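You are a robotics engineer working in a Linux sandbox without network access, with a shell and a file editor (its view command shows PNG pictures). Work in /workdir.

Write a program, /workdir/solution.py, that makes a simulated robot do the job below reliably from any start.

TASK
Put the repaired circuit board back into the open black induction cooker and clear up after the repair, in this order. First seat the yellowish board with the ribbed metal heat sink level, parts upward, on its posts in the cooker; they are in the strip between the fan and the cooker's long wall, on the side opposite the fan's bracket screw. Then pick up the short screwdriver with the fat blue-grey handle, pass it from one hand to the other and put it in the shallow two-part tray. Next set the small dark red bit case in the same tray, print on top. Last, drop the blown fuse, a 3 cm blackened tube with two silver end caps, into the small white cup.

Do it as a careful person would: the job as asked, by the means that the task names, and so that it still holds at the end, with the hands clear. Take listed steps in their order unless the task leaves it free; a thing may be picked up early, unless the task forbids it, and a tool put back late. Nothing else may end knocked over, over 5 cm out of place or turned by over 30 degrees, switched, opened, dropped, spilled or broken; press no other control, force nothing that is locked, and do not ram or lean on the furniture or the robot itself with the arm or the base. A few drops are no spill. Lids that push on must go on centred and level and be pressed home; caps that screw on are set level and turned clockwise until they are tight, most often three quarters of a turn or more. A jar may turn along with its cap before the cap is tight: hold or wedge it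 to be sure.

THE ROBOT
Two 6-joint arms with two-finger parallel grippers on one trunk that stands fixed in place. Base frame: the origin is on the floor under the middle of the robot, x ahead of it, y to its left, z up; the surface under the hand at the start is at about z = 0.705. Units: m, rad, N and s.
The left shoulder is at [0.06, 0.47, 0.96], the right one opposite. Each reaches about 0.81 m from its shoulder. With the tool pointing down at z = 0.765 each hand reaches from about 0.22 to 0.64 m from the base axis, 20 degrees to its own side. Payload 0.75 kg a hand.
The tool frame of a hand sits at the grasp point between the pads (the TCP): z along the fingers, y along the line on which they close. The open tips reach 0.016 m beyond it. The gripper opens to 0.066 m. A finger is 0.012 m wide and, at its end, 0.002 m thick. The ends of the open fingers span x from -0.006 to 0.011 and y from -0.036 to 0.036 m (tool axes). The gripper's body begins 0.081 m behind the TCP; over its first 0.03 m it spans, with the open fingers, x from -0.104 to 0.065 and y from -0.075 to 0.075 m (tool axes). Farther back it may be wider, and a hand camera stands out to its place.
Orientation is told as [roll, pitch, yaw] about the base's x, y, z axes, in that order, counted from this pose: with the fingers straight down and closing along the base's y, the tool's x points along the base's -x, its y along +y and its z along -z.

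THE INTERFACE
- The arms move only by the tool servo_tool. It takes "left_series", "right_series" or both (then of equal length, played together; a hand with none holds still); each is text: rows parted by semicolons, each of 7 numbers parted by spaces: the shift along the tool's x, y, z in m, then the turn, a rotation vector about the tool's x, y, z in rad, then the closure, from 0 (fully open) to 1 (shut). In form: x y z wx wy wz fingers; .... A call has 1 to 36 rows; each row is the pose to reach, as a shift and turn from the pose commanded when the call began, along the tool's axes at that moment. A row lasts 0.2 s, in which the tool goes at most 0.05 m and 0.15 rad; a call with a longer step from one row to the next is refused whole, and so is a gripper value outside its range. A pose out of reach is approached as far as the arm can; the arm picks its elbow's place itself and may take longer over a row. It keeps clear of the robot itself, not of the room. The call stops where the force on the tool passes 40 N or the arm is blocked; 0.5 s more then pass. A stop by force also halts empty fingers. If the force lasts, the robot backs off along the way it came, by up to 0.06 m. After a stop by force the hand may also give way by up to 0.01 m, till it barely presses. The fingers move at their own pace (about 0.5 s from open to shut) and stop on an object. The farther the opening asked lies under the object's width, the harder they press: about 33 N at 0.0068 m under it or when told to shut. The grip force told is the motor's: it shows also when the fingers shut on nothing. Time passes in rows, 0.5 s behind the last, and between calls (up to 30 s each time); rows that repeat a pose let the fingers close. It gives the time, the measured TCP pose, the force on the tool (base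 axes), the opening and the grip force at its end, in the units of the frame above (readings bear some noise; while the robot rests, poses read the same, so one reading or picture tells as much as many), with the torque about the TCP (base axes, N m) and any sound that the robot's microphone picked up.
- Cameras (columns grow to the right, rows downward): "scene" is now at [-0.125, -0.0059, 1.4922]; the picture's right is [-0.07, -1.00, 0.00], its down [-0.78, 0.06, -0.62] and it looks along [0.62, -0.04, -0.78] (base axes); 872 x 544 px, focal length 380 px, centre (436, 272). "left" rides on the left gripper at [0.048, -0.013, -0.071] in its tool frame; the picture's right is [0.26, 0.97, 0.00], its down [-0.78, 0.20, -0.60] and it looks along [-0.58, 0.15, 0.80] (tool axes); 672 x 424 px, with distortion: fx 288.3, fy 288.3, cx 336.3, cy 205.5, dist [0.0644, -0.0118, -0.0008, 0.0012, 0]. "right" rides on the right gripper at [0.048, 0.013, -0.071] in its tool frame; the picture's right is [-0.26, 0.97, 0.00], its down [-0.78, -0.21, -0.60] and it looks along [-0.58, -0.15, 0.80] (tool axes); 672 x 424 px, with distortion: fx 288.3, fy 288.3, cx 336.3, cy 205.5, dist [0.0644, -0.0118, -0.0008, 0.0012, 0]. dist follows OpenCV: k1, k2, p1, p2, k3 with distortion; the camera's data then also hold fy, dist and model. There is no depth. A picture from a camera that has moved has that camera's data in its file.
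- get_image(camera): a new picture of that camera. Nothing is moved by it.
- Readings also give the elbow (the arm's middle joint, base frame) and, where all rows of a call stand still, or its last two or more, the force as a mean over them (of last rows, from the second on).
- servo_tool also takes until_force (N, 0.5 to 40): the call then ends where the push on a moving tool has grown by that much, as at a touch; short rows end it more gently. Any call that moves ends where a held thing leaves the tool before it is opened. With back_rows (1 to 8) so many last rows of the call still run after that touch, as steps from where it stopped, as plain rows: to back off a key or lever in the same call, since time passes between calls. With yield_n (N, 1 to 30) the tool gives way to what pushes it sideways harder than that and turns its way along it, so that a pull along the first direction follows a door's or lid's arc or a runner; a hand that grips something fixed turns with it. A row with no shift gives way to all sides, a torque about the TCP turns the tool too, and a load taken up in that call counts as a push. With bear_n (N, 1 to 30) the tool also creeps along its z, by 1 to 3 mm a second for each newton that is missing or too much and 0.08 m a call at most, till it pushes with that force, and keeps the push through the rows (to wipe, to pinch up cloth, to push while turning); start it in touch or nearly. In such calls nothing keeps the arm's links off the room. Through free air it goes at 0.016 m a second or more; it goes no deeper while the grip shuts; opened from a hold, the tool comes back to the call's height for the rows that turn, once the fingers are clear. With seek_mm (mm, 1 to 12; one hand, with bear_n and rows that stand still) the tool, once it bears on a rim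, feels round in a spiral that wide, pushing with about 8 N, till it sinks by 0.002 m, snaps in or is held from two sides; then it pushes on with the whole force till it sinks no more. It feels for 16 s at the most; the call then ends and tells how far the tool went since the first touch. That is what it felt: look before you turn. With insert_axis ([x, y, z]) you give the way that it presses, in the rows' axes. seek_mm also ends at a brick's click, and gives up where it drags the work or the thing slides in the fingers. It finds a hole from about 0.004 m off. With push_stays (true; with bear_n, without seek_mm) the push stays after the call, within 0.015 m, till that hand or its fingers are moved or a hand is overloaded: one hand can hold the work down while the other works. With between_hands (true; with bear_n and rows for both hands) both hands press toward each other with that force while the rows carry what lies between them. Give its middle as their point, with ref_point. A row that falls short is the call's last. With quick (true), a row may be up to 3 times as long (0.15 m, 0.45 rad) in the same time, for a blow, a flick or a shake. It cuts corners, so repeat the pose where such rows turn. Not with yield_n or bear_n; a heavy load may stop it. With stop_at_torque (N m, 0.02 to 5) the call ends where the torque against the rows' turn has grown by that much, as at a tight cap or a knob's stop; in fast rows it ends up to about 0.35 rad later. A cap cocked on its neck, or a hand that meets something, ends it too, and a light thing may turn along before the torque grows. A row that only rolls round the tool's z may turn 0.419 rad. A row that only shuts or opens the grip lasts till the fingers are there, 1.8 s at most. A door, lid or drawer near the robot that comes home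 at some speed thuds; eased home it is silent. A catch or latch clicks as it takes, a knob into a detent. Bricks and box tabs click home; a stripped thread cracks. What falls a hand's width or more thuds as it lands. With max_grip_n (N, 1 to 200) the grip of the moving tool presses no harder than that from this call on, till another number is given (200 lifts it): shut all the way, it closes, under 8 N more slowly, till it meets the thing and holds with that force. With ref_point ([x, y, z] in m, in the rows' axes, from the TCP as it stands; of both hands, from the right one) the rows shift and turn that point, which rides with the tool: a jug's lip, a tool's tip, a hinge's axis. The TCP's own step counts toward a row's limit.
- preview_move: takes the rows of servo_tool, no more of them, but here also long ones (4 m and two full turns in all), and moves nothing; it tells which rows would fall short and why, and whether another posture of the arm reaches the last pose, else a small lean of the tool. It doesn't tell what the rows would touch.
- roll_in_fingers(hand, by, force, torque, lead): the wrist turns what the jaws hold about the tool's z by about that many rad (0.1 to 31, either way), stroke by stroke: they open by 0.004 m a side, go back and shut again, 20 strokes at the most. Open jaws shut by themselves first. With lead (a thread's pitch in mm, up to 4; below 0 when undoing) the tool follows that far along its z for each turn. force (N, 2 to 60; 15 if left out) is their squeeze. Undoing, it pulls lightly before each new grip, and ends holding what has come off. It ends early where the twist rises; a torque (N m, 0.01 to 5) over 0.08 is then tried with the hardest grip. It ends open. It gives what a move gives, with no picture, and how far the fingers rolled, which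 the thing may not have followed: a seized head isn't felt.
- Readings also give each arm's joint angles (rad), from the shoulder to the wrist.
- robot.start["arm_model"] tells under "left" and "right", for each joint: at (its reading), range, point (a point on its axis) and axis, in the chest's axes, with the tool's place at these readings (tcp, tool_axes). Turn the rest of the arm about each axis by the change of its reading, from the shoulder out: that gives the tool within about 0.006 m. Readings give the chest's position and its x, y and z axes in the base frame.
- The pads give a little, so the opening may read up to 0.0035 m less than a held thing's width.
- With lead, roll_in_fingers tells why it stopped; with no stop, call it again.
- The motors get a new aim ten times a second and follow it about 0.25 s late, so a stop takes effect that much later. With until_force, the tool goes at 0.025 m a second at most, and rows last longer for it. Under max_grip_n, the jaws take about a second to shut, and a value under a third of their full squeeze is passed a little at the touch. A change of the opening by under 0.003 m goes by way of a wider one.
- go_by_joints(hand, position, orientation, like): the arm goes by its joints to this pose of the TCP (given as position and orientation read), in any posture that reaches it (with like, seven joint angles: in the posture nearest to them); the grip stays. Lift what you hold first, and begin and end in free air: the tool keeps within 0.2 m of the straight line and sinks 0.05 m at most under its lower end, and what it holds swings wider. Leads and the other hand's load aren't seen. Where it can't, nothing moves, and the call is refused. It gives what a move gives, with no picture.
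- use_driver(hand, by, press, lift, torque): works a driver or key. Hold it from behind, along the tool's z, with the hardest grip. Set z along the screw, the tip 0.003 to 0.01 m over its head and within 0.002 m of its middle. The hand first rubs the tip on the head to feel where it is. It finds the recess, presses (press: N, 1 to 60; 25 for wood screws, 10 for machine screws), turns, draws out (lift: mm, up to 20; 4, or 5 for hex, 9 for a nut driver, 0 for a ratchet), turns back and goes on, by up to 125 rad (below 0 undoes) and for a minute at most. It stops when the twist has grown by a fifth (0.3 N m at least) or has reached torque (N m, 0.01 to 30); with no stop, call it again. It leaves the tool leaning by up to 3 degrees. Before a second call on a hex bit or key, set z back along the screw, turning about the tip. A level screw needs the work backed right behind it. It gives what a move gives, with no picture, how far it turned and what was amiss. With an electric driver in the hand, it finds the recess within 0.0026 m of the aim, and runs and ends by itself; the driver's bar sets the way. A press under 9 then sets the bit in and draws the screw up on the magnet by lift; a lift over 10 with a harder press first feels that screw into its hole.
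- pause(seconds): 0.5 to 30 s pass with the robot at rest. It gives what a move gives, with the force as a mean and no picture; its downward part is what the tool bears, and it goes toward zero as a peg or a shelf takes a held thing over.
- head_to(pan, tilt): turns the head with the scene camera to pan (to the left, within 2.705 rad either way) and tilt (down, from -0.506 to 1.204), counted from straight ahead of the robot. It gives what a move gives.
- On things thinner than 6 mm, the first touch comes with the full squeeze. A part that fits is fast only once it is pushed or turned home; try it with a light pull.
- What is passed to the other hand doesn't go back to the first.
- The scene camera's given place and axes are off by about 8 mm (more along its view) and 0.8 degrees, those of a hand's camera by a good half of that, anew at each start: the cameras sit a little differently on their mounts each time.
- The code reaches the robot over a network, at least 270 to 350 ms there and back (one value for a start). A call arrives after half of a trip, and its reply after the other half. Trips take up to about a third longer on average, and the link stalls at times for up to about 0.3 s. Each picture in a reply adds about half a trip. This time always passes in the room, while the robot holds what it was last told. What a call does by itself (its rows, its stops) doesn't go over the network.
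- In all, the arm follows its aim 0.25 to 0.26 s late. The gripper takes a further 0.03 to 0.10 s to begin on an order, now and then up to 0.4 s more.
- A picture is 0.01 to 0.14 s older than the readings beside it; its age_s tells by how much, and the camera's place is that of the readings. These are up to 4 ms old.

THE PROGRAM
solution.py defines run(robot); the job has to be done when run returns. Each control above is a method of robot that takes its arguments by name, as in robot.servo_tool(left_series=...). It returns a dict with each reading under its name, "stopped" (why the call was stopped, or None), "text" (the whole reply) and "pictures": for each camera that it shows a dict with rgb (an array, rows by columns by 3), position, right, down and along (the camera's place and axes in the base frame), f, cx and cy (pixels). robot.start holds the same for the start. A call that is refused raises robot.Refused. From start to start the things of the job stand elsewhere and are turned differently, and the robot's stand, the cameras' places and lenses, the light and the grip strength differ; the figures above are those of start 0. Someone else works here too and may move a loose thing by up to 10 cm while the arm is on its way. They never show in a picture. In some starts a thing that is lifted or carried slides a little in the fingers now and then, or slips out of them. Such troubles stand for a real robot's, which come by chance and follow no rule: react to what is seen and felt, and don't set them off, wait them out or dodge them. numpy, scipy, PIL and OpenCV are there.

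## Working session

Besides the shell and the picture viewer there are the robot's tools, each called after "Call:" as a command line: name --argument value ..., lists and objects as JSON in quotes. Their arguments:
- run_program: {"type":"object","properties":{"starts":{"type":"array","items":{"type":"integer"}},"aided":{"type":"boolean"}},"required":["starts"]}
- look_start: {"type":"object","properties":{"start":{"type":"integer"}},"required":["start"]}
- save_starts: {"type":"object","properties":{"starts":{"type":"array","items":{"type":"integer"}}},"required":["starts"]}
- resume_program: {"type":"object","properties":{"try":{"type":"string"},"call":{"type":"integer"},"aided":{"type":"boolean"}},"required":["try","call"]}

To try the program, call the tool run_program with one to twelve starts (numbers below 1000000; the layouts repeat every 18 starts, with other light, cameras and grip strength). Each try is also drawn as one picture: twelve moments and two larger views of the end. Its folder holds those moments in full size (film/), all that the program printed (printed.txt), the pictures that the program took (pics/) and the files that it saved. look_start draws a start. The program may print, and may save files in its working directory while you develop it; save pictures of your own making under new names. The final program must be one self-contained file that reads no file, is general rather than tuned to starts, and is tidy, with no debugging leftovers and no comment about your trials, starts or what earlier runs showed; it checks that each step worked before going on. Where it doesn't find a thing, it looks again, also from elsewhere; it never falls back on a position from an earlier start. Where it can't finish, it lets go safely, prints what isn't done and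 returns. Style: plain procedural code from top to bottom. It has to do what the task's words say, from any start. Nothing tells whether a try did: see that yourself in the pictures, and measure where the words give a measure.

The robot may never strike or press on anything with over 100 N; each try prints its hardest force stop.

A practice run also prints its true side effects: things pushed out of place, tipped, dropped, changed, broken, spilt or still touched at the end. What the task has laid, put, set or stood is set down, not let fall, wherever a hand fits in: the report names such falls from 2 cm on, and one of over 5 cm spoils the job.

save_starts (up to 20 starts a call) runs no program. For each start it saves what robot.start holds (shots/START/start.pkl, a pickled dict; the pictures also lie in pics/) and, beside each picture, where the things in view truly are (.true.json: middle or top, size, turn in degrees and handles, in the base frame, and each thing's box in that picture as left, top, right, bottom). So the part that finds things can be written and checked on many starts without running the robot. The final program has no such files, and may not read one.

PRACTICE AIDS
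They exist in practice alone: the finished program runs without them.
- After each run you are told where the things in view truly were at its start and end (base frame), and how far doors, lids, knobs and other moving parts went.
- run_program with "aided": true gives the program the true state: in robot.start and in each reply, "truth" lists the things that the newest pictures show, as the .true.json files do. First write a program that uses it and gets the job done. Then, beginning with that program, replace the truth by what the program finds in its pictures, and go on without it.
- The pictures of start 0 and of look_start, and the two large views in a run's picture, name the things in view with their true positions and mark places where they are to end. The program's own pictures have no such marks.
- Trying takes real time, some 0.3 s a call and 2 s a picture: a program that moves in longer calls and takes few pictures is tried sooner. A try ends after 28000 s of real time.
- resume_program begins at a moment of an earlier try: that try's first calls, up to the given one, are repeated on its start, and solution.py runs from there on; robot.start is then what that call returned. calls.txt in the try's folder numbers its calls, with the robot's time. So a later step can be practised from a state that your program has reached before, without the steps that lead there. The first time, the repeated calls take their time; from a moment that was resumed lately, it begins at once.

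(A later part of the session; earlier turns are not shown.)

Call:
run_program --starts '[301,302,303,304,305,306,307,309]'

```text
start 301: the program ran to its end; ended at 544 s after 185 calls; force stops 0; side effects: none; picture: runs/019_start301/film.png
truly, at the start (base frame, m): cooker circuit board middle [0.446, 0.021, 0.756], turned -116.0 degrees; cooker's board posts top [0.491, 0.065, 0.715], turned -88.0 degrees; stubby screwdriver middle [0.371, 0.268, 0.717], turned -90.0 degrees; sorting tray middle [0.459, -0.177, 0.716], turned -1.0 degrees; dark red bit case middle [0.282, -0.162, 0.713], turned 91.0 degrees; blackened fuse middle [0.38, 0.189, 0.716], turned -90.0 degrees; parts washing cup middle [0.59, 0.24, 0.73], turned -90.0 degrees; red-tipped tester probe middle [0.338, -0.073, 0.716], turned 3.0 degrees; black-tipped tester probe middle [0.336, -0.06, 0.716], turned 3.0 degrees; lamp shade middle [0.605, -0.192, 1.047], turned to -0.0 degrees (shut -25.0, open 25.0); flat steel bar middle [0.312, -0.072, 0.708], turned -178.0 degrees; fan bracket screw middle [0.317, 0.073, 0.729], turned -88.0 degrees; red tester lead middle [0.426, -0.262, 0.734]; fan motor middle [0.289, -0.269, 0.726], turned -70.0 degrees; black tester lead middle [0.411, -0.273, 0.731]; induction cooker base middle [0.398, 0.134, 0.725], turned -88.0 degrees
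truly, at the end (base frame, m): cooker circuit board middle [0.493, 0.067, 0.728], turned -88.0 degrees; cooker's board posts top [0.491, 0.065, 0.715], turned -88.0 degrees; stubby screwdriver middle [0.496, -0.174, 0.717], turned 117.0 degrees; sorting tray middle [0.459, -0.177, 0.716], turned -1.0 degrees; dark red bit case middle [0.426, -0.168, 0.716], turned 178.0 degrees; blackened fuse middle [0.598, 0.247, 0.712], turned -47.0 degrees; parts washing cup middle [0.59, 0.24, 0.73], turned -90.0 degrees; cooker mains cord middle [0.292, 0.42, 0.752]; stiff wire offcut middle [0.316, 0.425, 0.755], turned -5.0 degrees; stiff wire offcut middle [0.329, 0.429, 0.757], turned 53.0 degrees; relay middle [0.312, 0.415, 0.74], turned -103.0 degrees; stiff wire offcut middle [0.307, 0.449, 0.753], turned -9.0 degrees; stiff wire offcut middle [0.311, 0.443, 0.747], turned 128.0 degrees; bridge rectifier middle [0.28, 0.439, 0.734], turned -119.0 degrees; turntable motor middle [0.326, 0.465, 0.757], turned -81.0 degrees; fan motor middle [0.289, -0.269, 0.726], turned -70.0 degrees
truly, parts that move: lamp shade turns from -25 (shut) to 25 (open) degrees: -0 at the start, -0 to -0 on the way, -0 at the end; cooker fan rotor turns from 0 (shut) to 360 (open) degrees: -0 at the start, -0 to -0 on the way, -0 at the end; digital multimeter dial turns from 0 (shut) to 135 (open) degrees: -0 at the start, -0 to -0 on the way, -0 at the end; torch switch slides from 0 (shut) to 5 (open) mm: 0 at the start, 0 to 0 on the way, 0 at the end; clamp meter jaw lever turns from 0 (shut) to 24 (open) degrees: -0 at the start, -0 to -0 on the way, -0 at the end; small fan rotor turns from 0 (shut) to 360 (open) degrees: 0 at the start, 0 to 0 on the way, 0 at the end

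start 302: the program ran to its end; ended at 555 s after 195 calls; force stops 0; side effects: none; picture: runs/019_start302/film.png
truly, at the start (base frame, m): cooker circuit board middle [0.446, -0.029, 0.756], turned -116.0 degrees; stubby screwdriver middle [0.371, 0.218, 0.717], turned -90.0 degrees; sorting tray middle [0.48, -0.205, 0.716], turned 87.0 degrees; dark red bit case middle [0.318, -0.2, 0.713], turned -21.0 degrees; blackened fuse middle [0.38, 0.139, 0.716], turned -90.0 degrees; parts washing cup middle [0.591, 0.16, 0.73], turned 85.0 degrees; red-tipped tester probe middle [0.338, -0.123, 0.716], turned 3.0 degrees; digital multimeter dial middle [0.453, 0.317, 0.743], turned to -0.0 degrees (shut 0.0, open 135.0); induction cooker base middle [0.398, 0.084, 0.725], turned -88.0 degrees; black-tipped tester probe middle [0.336, -0.11, 0.716], turned 3.0 degrees; flat steel bar middle [0.312, -0.122, 0.708], turned -178.0 degrees; lamp shade middle [0.605, -0.242, 1.047], turned to -0.0 degrees (shut -25.0, open 25.0); digital multimeter middle [0.469, 0.333, 0.743], turned 6.0 degrees; red meter lead middle [0.439, 0.382, 0.77]; red meter probe middle [0.319, 0.305, 0.71], turned 176.0 degrees; stiff wire offcut middle [0.316, 0.375, 0.755], turned -5.0 degrees
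truly, at the end (base frame, m): cooker circuit board middle [0.493, 0.017, 0.728], turned -89.0 degrees; cooker's board posts top [0.491, 0.015, 0.715], turned -88.0 degrees; stubby screwdriver middle [0.484, -0.237, 0.717], turned 26.0 degrees; sorting tray middle [0.479, -0.202, 0.716], turned 87.0 degrees; dark red bit case middle [0.482, -0.165, 0.716], turned -42.0 degrees; blackened fuse middle [0.595, 0.159, 0.712], turned 1.0 degrees; parts washing cup middle [0.591, 0.16, 0.73], turned 85.0 degrees; cooker mains cord middle [0.292, 0.37, 0.752]; stiff wire offcut middle [0.316, 0.375, 0.755], turned -5.0 degrees; stiff wire offcut middle [0.329, 0.379, 0.757], turned 53.0 degrees; stiff wire offcut middle [0.307, 0.399, 0.753], turned -9.0 degrees; stiff wire offcut middle [0.311, 0.393, 0.747], turned 128.0 degrees; turntable motor middle [0.326, 0.415, 0.757], turned -81.0 degrees; relay middle [0.312, 0.365, 0.74], turned -103.0 degrees; bridge rectifier middle [0.28, 0.389, 0.734], turned -119.0 degrees; capacitor middle [0.342, 0.365, 0.737], turned 105.0 degrees
truly, parts that move: digital multimeter dial turns from 0 (shut) to 135 (open) degrees: -0 at the start, -0 to -0 on the way, -0 at the end; lamp shade turns from -25 (shut) to 25 (open) degrees: -0 at the start, -0 to -0 on the way, -0 at the end; cooker fan rotor turns from 0 (shut) to 360 (open) degrees: -0 at the start, -0 to -0 on the way, -0 at the end; torch switch slides from 0 (shut) to 5 (open) mm: 0 at the start, 0 to 0 on the way, 0 at the end; small fan rotor turns from 0 (shut) to 360 (open) degrees: 0 at the start, 0 to 0 on the way, 0 at the end; clamp meter jaw lever turns from 0 (shut) to 24 (open) degrees: -0 at the start, -0 to -0 on the way, -0 at the end

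start 303: the program ran to its end; ended at 546 s after 189 calls; force stops 0; side effects: none; picture: runs/019_start303/film.png
truly, at the start (base frame, m): cooker circuit board middle [0.446, 0.021, 0.756], turned -116.0 degrees; cooker's board posts top [0.491, 0.065, 0.715], turned -88.0 degrees; stubby screwdriver middle [0.372, 0.268, 0.717], turned -90.0 degrees; sorting tray middle [0.447, -0.175, 0.716], turned -178.0 degrees; dark red bit case middle [0.291, -0.121, 0.713], turned -21.0 degrees; blackened fuse middle [0.38, 0.189, 0.716], turned -90.0 degrees; parts washing cup middle [0.59, 0.24, 0.73], turned -90.0 degrees; red-tipped tester probe middle [0.338, -0.073, 0.716], turned 3.0 degrees; black-tipped tester probe middle [0.336, -0.06, 0.716], turned 3.0 degrees; lamp shade middle [0.605, -0.192, 1.047], turned to -0.0 degrees (shut -25.0, open 25.0); flat steel bar middle [0.312, -0.072, 0.708], turned -178.0 degrees; fan bracket screw middle [0.317, 0.073, 0.729], turned -88.0 degrees; digital multimeter dial middle [0.453, 0.367, 0.743], turned to -0.0 degrees (shut 0.0, open 135.0); stiff wire offcut middle [0.316, 0.425, 0.755], turned -5.0 degrees; red meter lead middle [0.439, 0.432, 0.77]; stiff wire offcut middle [0.329, 0.429, 0.757], turned 53.0 degrees
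truly, at the end (base frame, m): cooker circuit board middle [0.49, 0.063, 0.728], turned -88.0 degrees; cooker's board posts top [0.491, 0.065, 0.715], turned -88.0 degrees; stubby screwdriver middle [0.49, -0.176, 0.717], turned -58.0 degrees; sorting tray middle [0.451, -0.173, 0.716], turned -178.0 degrees; dark red bit case middle [0.417, -0.168, 0.716], turned 2.0 degrees; blackened fuse middle [0.588, 0.247, 0.712], turned 22.0 degrees; parts washing cup middle [0.59, 0.24, 0.73], turned -90.0 degrees; cooker mains cord middle [0.292, 0.42, 0.752]; stiff wire offcut middle [0.316, 0.425, 0.755], turned -5.0 degrees; stiff wire offcut middle [0.329, 0.429, 0.757], turned 53.0 degrees; relay middle [0.312, 0.415, 0.74], turned -103.0 degrees; stiff wire offcut middle [0.307, 0.448, 0.753], turned -9.0 degrees; stiff wire offcut middle [0.311, 0.443, 0.747], turned 128.0 degrees; bridge rectifier middle [0.281, 0.439, 0.734], turned -119.0 degrees; turntable motor middle [0.326, 0.465, 0.757], turned -81.0 degrees; fan motor middle [0.289, -0.27, 0.726], turned -70.0 degrees
truly, parts that move: lamp shade turns from -25 (shut) to 25 (open) degrees: -0 at the start, -0 to -0 on the way, -0 at the end; digital multimeter dial turns from 0 (shut) to 135 (open) degrees: -0 at the start, -0 to -0 on the way, -0 at the end; cooker fan rotor turns from 0 (shut) to 360 (open) degrees: -0 at the start, -0 to -0 on the way, -0 at the end; torch switch slides from 0 (shut) to 5 (open) mm: 0 at the start, 0 to 0 on the way, 0 at the end; clamp meter jaw lever turns from 0 (shut) to 24 (open) degrees: -0 at the start, -0 to -0 on the way, -0 at the end; small fan rotor turns from 0 (shut) to 360 (open) degrees: 0 at the start, 0 to 0 on the way, 0 at the end

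start 304: the program ran to its end; ended at 547 s after 189 calls; force stops 0; side effects: none; picture: runs/019_start304/film.png
truly, at the start (base frame, m): cooker circuit board middle [0.496, -0.079, 0.756], turned -116.0 degrees; stubby screwdriver middle [0.422, 0.168, 0.717], turned -90.0 degrees; sorting tray middle [0.482, -0.283, 0.716], turned 169.0 degrees; dark red bit case middle [0.344, -0.236, 0.713], turned -26.0 degrees; blackened fuse middle [0.43, 0.089, 0.716], turned -90.0 degrees; parts washing cup middle [0.64, 0.14, 0.73], turned -90.0 degrees; red-tipped tester probe middle [0.388, -0.173, 0.716], turned 3.0 degrees; black-tipped tester probe middle [0.386, -0.16, 0.716], turned 3.0 degrees; flat steel bar middle [0.362, -0.172, 0.708], turned -178.0 degrees; fan bracket screw middle [0.367, -0.027, 0.729], turned -88.0 degrees; fan motor middle [0.339, -0.37, 0.726], turned -70.0 degrees; cooker fan rotor middle [0.431, -0.034, 0.718], turned to -0.0 degrees (shut 0.0, open 360.0); red tester lead middle [0.476, -0.362, 0.733]; black tester lead middle [0.461, -0.373, 0.731]; lamp shade middle [0.655, -0.292, 1.047], turned to -0.0 degrees (shut -25.0, open 25.0); induction cooker base middle [0.448, 0.034, 0.725], turned -88.0 degrees
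truly, at the end (base frame, m): cooker circuit board middle [0.541, -0.035, 0.728], turned -89.0 degrees; cooker's board posts top [0.541, -0.035, 0.715], turned -88.0 degrees; stubby screwdriver middle [0.443, -0.278, 0.717], turned -132.0 degrees; sorting tray middle [0.482, -0.283, 0.716], turned 169.0 degrees; dark red bit case middle [0.517, -0.295, 0.716], turned -11.0 degrees; blackened fuse middle [0.638, 0.147, 0.712], turned -9.0 degrees; parts washing cup middle [0.64, 0.14, 0.73], turned -90.0 degrees; cooker mains cord middle [0.342, 0.32, 0.752]; stiff wire offcut middle [0.357, 0.348, 0.753], turned -9.0 degrees; stiff wire offcut middle [0.366, 0.325, 0.755], turned -5.0 degrees; stiff wire offcut middle [0.361, 0.343, 0.747], turned 128.0 degrees; bridge rectifier middle [0.331, 0.339, 0.734], turned -119.0 degrees; turntable motor middle [0.376, 0.365, 0.757], turned -81.0 degrees; stiff wire offcut middle [0.379, 0.329, 0.757], turned 53.0 degrees; ceramic terminal middle [0.35, 0.373, 0.737], turned 143.0 degrees; relay middle [0.362, 0.315, 0.74], turned -103.0 degrees
truly, parts that move: cooker fan rotor turns from 0 (shut) to 360 (open) degrees: -0 at the start, -0 to -0 on the way, -0 at the end; lamp shade turns from -25 (shut) to 25 (open) degrees: -0 at the start, -0 to -0 on the way, -0 at the end; digital multimeter dial turns from 0 (shut) to 135 (open) degrees: -0 at the start, -0 to -0 on the way, -0 at the end; torch switch slides from 0 (shut) to 5 (open) mm: 0 at the start, 0 to 0 on the way, 0 at the end; small fan rotor turns from 0 (shut) to 360 (open) degrees: 0 at the start, 0 to 0 on the way, 0 at the end

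start 305: the program ran to its end; ended at 563 s after 208 calls; force stops 0; side effects: none; picture: runs/019_start305/film.png
truly, at the start (base frame, m): cooker circuit board middle [0.496, 0.021, 0.756], turned -116.0 degrees; stubby screwdriver middle [0.421, 0.268, 0.717], turned -90.0 degrees; sorting tray middle [0.561, -0.162, 0.716], turned -102.0 degrees; dark red bit case middle [0.458, -0.132, 0.713], turned -101.0 degrees; blackened fuse middle [0.43, 0.189, 0.716], turned -90.0 degrees; parts washing cup middle [0.64, 0.24, 0.73], turned -90.0 degrees; fan bracket screw middle [0.367, 0.073, 0.729], turned -88.0 degrees; lamp shade middle [0.655, -0.192, 1.047], turned to -0.0 degrees (shut -25.0, open 25.0); red-tipped tester probe middle [0.388, -0.073, 0.716], turned 3.0 degrees; black-tipped tester probe middle [0.386, -0.06, 0.716], turned 3.0 degrees; induction cooker base middle [0.448, 0.134, 0.725], turned -88.0 degrees; flat steel bar middle [0.362, -0.072, 0.708], turned -178.0 degrees; cooker mains cord middle [0.342, 0.42, 0.752]; stiff wire offcut middle [0.366, 0.425, 0.755], turned -5.0 degrees; fan motor middle [0.339, -0.269, 0.726], turned -70.0 degrees; red meter probe middle [0.369, 0.355, 0.71], turned 176.0 degrees
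truly, at the end (base frame, m): cooker circuit board middle [0.538, 0.067, 0.728], turned -89.0 degrees; cooker's board posts top [0.541, 0.065, 0.715], turned -88.0 degrees; stubby screwdriver middle [0.56, -0.196, 0.717], turned 18.0 degrees; sorting tray middle [0.56, -0.162, 0.716], turned -102.0 degrees; dark red bit case middle [0.569, -0.129, 0.716], turned 149.0 degrees; blackened fuse middle [0.634, 0.239, 0.712], turned -107.0 degrees; parts washing cup middle [0.637, 0.239, 0.73], turned -92.0 degrees; cooker mains cord middle [0.342, 0.42, 0.752]; stiff wire offcut middle [0.366, 0.425, 0.755], turned -5.0 degrees; relay middle [0.362, 0.415, 0.74], turned -103.0 degrees; stiff wire offcut middle [0.379, 0.429, 0.757], turned 53.0 degrees; stiff wire offcut middle [0.357, 0.449, 0.753], turned -9.0 degrees; bridge rectifier middle [0.33, 0.439, 0.734], turned -119.0 degrees; stiff wire offcut middle [0.361, 0.443, 0.747], turned 128.0 degrees; fan motor middle [0.339, -0.269, 0.726], turned -70.0 degrees; turntable motor middle [0.376, 0.465, 0.757], turned -81.0 degrees
truly, parts that move: lamp shade turns from -25 (shut) to 25 (open) degrees: -0 at the start, -0 to -0 on the way, -0 at the end; cooker fan rotor turns from 0 (shut) to 360 (open) degrees: -0 at the start, -0 to -0 on the way, -0 at the end; torch switch slides from 0 (shut) to 5 (open) mm: 0 at the start, 0 to 0 on the way, 0 at the end; digital multimeter dial turns from 0 (shut) to 135 (open) degrees: -0 at the start, -0 to -0 on the way, -0 at the end; clamp meter jaw lever turns from 0 (shut) to 24 (open) degrees: -0 at the start, -0 to -0 on the way, -0 at the end; lamp switch slides from 0 (shut) to 8 (open) mm: 8 at the start, 8 to 8 on the way, 8 at the end; small fan rotor turns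 from 0 (shut) to 360 (open) degrees: 0 at the start, 0 to 0 on the way, 0 at the end

start 306: the program ran to its end; ended at 543 s after 192 calls; force stops 0; side effects: none; picture: runs/019_start306/film.png
truly, at the start (base frame, m): cooker circuit board middle [0.446, -0.029, 0.756], turned -116.0 degrees; cooker's board posts top [0.491, 0.015, 0.715], turned -88.0 degrees; stubby screwdriver middle [0.372, 0.218, 0.717], turned -90.0 degrees; sorting tray middle [0.45, -0.23, 0.716], turned -90.0 degrees; dark red bit case middle [0.349, -0.221, 0.713], turned -18.0 degrees; blackened fuse middle [0.38, 0.139, 0.716], turned -90.0 degrees; parts washing cup middle [0.59, 0.19, 0.73], turned -90.0 degrees; lamp shade middle [0.605, -0.242, 1.047], turned to -0.0 degrees (shut -25.0, open 25.0); red-tipped tester probe middle [0.338, -0.123, 0.716], turned 3.0 degrees; black-tipped tester probe middle [0.336, -0.11, 0.716], turned 3.0 degrees; flat steel bar middle [0.312, -0.122, 0.708], turned -178.0 degrees; red tester lead middle [0.426, -0.312, 0.732]; black tester lead middle [0.411, -0.323, 0.732]; fan motor middle [0.289, -0.32, 0.726], turned -70.0 degrees; round steel tube middle [0.443, -0.344, 0.716], turned -2.0 degrees; cooker fan rotor middle [0.381, 0.016, 0.718], turned to -0.0 degrees (shut 0.0, open 360.0)
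truly, at the end (base frame, m): cooker circuit board middle [0.494, 0.016, 0.728], turned -88.0 degrees; cooker's board posts top [0.492, 0.015, 0.715], turned -88.0 degrees; stubby screwdriver middle [0.449, -0.263, 0.717], turned 166.0 degrees; sorting tray middle [0.452, -0.228, 0.716], turned -90.0 degrees; dark red bit case middle [0.445, -0.189, 0.716], turned -40.0 degrees; blackened fuse middle [0.593, 0.185, 0.712], turned -7.0 degrees; parts washing cup middle [0.59, 0.19, 0.73], turned -90.0 degrees; cooker mains cord middle [0.292, 0.37, 0.752]; stiff wire offcut middle [0.316, 0.375, 0.755], turned -5.0 degrees; stiff wire offcut middle [0.329, 0.379, 0.757], turned 53.0 degrees; stiff wire offcut middle [0.307, 0.398, 0.753], turned -9.0 degrees; stiff wire offcut middle [0.311, 0.393, 0.747], turned 128.0 degrees; turntable motor middle [0.326, 0.415, 0.757], turned -81.0 degrees; relay middle [0.312, 0.365, 0.74], turned -103.0 degrees; bridge rectifier middle [0.281, 0.389, 0.734], turned -119.0 degrees; fan motor middle [0.289, -0.32, 0.726], turned -70.0 degrees
truly, parts that move: lamp shade turns from -25 (shut) to 25 (open) degrees: -0 at the start, -0 to -0 on the way, -0 at the end; cooker fan rotor turns from 0 (shut) to 360 (open) degrees: -0 at the start, -0 to -0 on the way, -0 at the end; digital multimeter dial turns from 0 (shut) to 135 (open) degrees: -0 at the start, -0 to -0 on the way, -0 at the end; torch switch slides from 0 (shut) to 5 (open) mm: 0 at the start, 0 to 0 on the way, 0 at the end; small fan rotor turns from 0 (shut) to 360 (open) degrees: 0 at the start, 0 to 0 on the way, 0 at the end

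start 307: the program ran to its end; ended at 529 s after 196 calls; force stops 0; side effects: none; picture: runs/019_start307/film.png
truly, at the start (base frame, m): cooker circuit board middle [0.446, 0.021, 0.756], turned -116.0 degrees; cooker's board posts top [0.491, 0.065, 0.715], turned -88.0 degrees; stubby screwdriver middle [0.371, 0.268, 0.717], turned -90.0 degrees; sorting tray middle [0.509, -0.167, 0.716], turned 93.0 degrees; dark red bit case middle [0.379, -0.203, 0.713], turned -87.0 degrees; blackened fuse middle [0.38, 0.189, 0.716], turned -90.0 degrees; parts washing cup middle [0.593, 0.222, 0.73], turned 4.0 degrees; fan bracket screw middle [0.317, 0.073, 0.729], turned -88.0 degrees; lamp shade middle [0.605, -0.192, 1.047], turned to -0.0 degrees (shut -25.0, open 25.0); induction cooker base middle [0.398, 0.134, 0.725], turned -88.0 degrees; red-tipped tester probe middle [0.338, -0.073, 0.716], turned 3.0 degrees; black-tipped tester probe middle [0.336, -0.06, 0.716], turned 3.0 degrees; cooker fan rotor middle [0.381, 0.066, 0.718], turned to -0.0 degrees (shut 0.0, open 360.0); flat steel bar middle [0.312, -0.072, 0.708], turned -178.0 degrees; fan motor middle [0.289, -0.269, 0.726], turned -70.0 degrees; red meter probe middle [0.319, 0.355, 0.71], turned 176.0 degrees
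truly, at the end (base frame, m): cooker circuit board middle [0.493, 0.067, 0.728], turned -87.0 degrees; cooker's board posts top [0.491, 0.067, 0.715], turned -88.0 degrees; stubby screwdriver middle [0.515, -0.207, 0.717], turned -26.0 degrees; sorting tray middle [0.508, -0.169, 0.716], turned 93.0 degrees; dark red bit case middle [0.501, -0.132, 0.716], turned 3.0 degrees; blackened fuse middle [0.589, 0.222, 0.712], turned -10.0 degrees; parts washing cup middle [0.591, 0.223, 0.73], turned 5.0 degrees; cooker mains cord middle [0.292, 0.42, 0.752]; stiff wire offcut middle [0.316, 0.425, 0.755], turned -5.0 degrees; stiff wire offcut middle [0.329, 0.429, 0.757], turned 53.0 degrees; relay middle [0.312, 0.415, 0.74], turned -103.0 degrees; stiff wire offcut middle [0.307, 0.449, 0.753], turned -9.0 degrees; stiff wire offcut middle [0.311, 0.443, 0.747], turned 128.0 degrees; bridge rectifier middle [0.28, 0.439, 0.734], turned -119.0 degrees; turntable motor middle [0.326, 0.465, 0.757], turned -81.0 degrees; fan motor middle [0.289, -0.269, 0.726], turned -70.0 degrees
truly, parts that move: lamp shade turns from -25 (shut) to 25 (open) degrees: -0 at the start, -0 to -0 on the way, -0 at the end; cooker fan rotor turns from 0 (shut) to 360 (open) degrees: -0 at the start, -0.1 to -0 on the way, -0.1 at the end; digital multimeter dial turns from 0 (shut) to 135 (open) degrees: -0 at the start, -0 to -0 on the way, -0 at the end; torch switch slides from 0 (shut) to 5 (open) mm: 0 at the start, 0 to 0 on the way, 0 at the end; clamp meter jaw lever turns from 0 (shut) to 24 (open) degrees: -0 at the start, -0 to -0 on the way, -0 at the end; lamp switch slides from 0 (shut) to 8 (open) mm: 8 at the start, 8 to 8 on the way, 8 at the end; small fan rotor turns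 from 0 (shut) to 360 (open) degrees: 0 at the start, 0 to 0 on the way, 0 at the end

start 309: the program ran to its end; ended at 527 s after 186 calls; force stops 0; side effects: none; picture: runs/019_start309/film.png
truly, at the start (base frame, m): cooker circuit board middle [0.496, -0.029, 0.756], turned -116.0 degrees; stubby screwdriver middle [0.422, 0.218, 0.717], turned -90.0 degrees; sorting tray middle [0.502, -0.218, 0.716], turned 21.0 degrees; dark red bit case middle [0.355, -0.186, 0.713], turned -129.0 degrees; blackened fuse middle [0.43, 0.139, 0.716], turned -90.0 degrees; parts washing cup middle [0.64, 0.19, 0.73], turned -90.0 degrees; fan bracket screw middle [0.367, 0.023, 0.729], turned -88.0 degrees; induction cooker base middle [0.448, 0.084, 0.725], turned -88.0 degrees; cooker fan rotor middle [0.431, 0.016, 0.718], turned to -0.0 degrees (shut 0.0, open 360.0); digital multimeter dial middle [0.503, 0.317, 0.743], turned to -0.0 degrees (shut 0.0, open 135.0); red meter probe middle [0.369, 0.305, 0.71], turned 176.0 degrees; black meter probe middle [0.374, 0.313, 0.71], turned 174.0 degrees; digital multimeter middle [0.519, 0.333, 0.743], turned 6.0 degrees; stiff wire offcut middle [0.366, 0.375, 0.755], turned -5.0 degrees; cooker mains cord middle [0.342, 0.37, 0.752]; relay middle [0.362, 0.365, 0.74], turned -103.0 degrees
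truly, at the end (base frame, m): cooker circuit board middle [0.542, 0.015, 0.728], turned -88.0 degrees; cooker's board posts top [0.542, 0.015, 0.715], turned -88.0 degrees; stubby screwdriver middle [0.541, -0.211, 0.717], turned -42.0 degrees; sorting tray middle [0.502, -0.22, 0.716], turned 21.0 degrees; dark red bit case middle [0.466, -0.224, 0.716], turned -160.0 degrees; blackened fuse middle [0.639, 0.192, 0.712], turned -5.0 degrees; parts washing cup middle [0.64, 0.19, 0.73], turned -90.0 degrees; cooker mains cord middle [0.342, 0.37, 0.752]; stiff wire offcut middle [0.366, 0.375, 0.755], turned -5.0 degrees; stiff wire offcut middle [0.357, 0.398, 0.753], turned -9.0 degrees; stiff wire offcut middle [0.379, 0.379, 0.757], turned 53.0 degrees; stiff wire offcut middle [0.361, 0.393, 0.747], turned 128.0 degrees; relay middle [0.362, 0.365, 0.74], turned -103.0 degrees; turntable motor middle [0.376, 0.415, 0.757], turned -81.0 degrees; fan motor middle [0.339, -0.32, 0.726], turned -70.0 degrees; red biscuit tin middle [0.363, 0.393, 0.737], turned -90.0 degrees
truly, parts that move: cooker fan rotor turns from 0 (shut) to 360 (open) degrees: -0 at the start, -0 to -0 on the way, 0 at the end; digital multimeter dial turns from 0 (shut) to 135 (open) degrees: -0 at the start, -0 to -0 on the way, -0 at the end; torch switch slides from 0 (shut) to 5 (open) mm: 0 at the start, 0 to 0 on the way, 0 at the end; small fan rotor turns from 0 (shut) to 360 (open) degrees: 0 at the start, 0 to 0 on the way, 0 at the end
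```

```bash
cd /workdir; cat src/[a-y]_*.py | cmp - solution.py && echo same; for d in runs/019_*; do echo "$d: $(cat $d/printed.txt | tr '\n' '|')"; done; ls runs/019_start305 runs/019_start305/film; du -sh runs
```

```text
same
runs/019_start301: 
runs/019_start302: 
runs/019_start303: 
runs/019_start304: 
runs/019_start305: 
runs/019_start306: 
runs/019_start307: 
runs/019_start309: 
runs/019_start305:
calls.txt
film
film.png
pics
printed.txt
solution.py

runs/019_start305/film:
00_0s.png
01_23s.png
02_57s.png
03_84s.png
04_126s.png
05_159s.png
06_193s.png
07_256s.png
08_307s.png
09_399s.png
10_478s.png
11_563s.png
2.7G	runs
```

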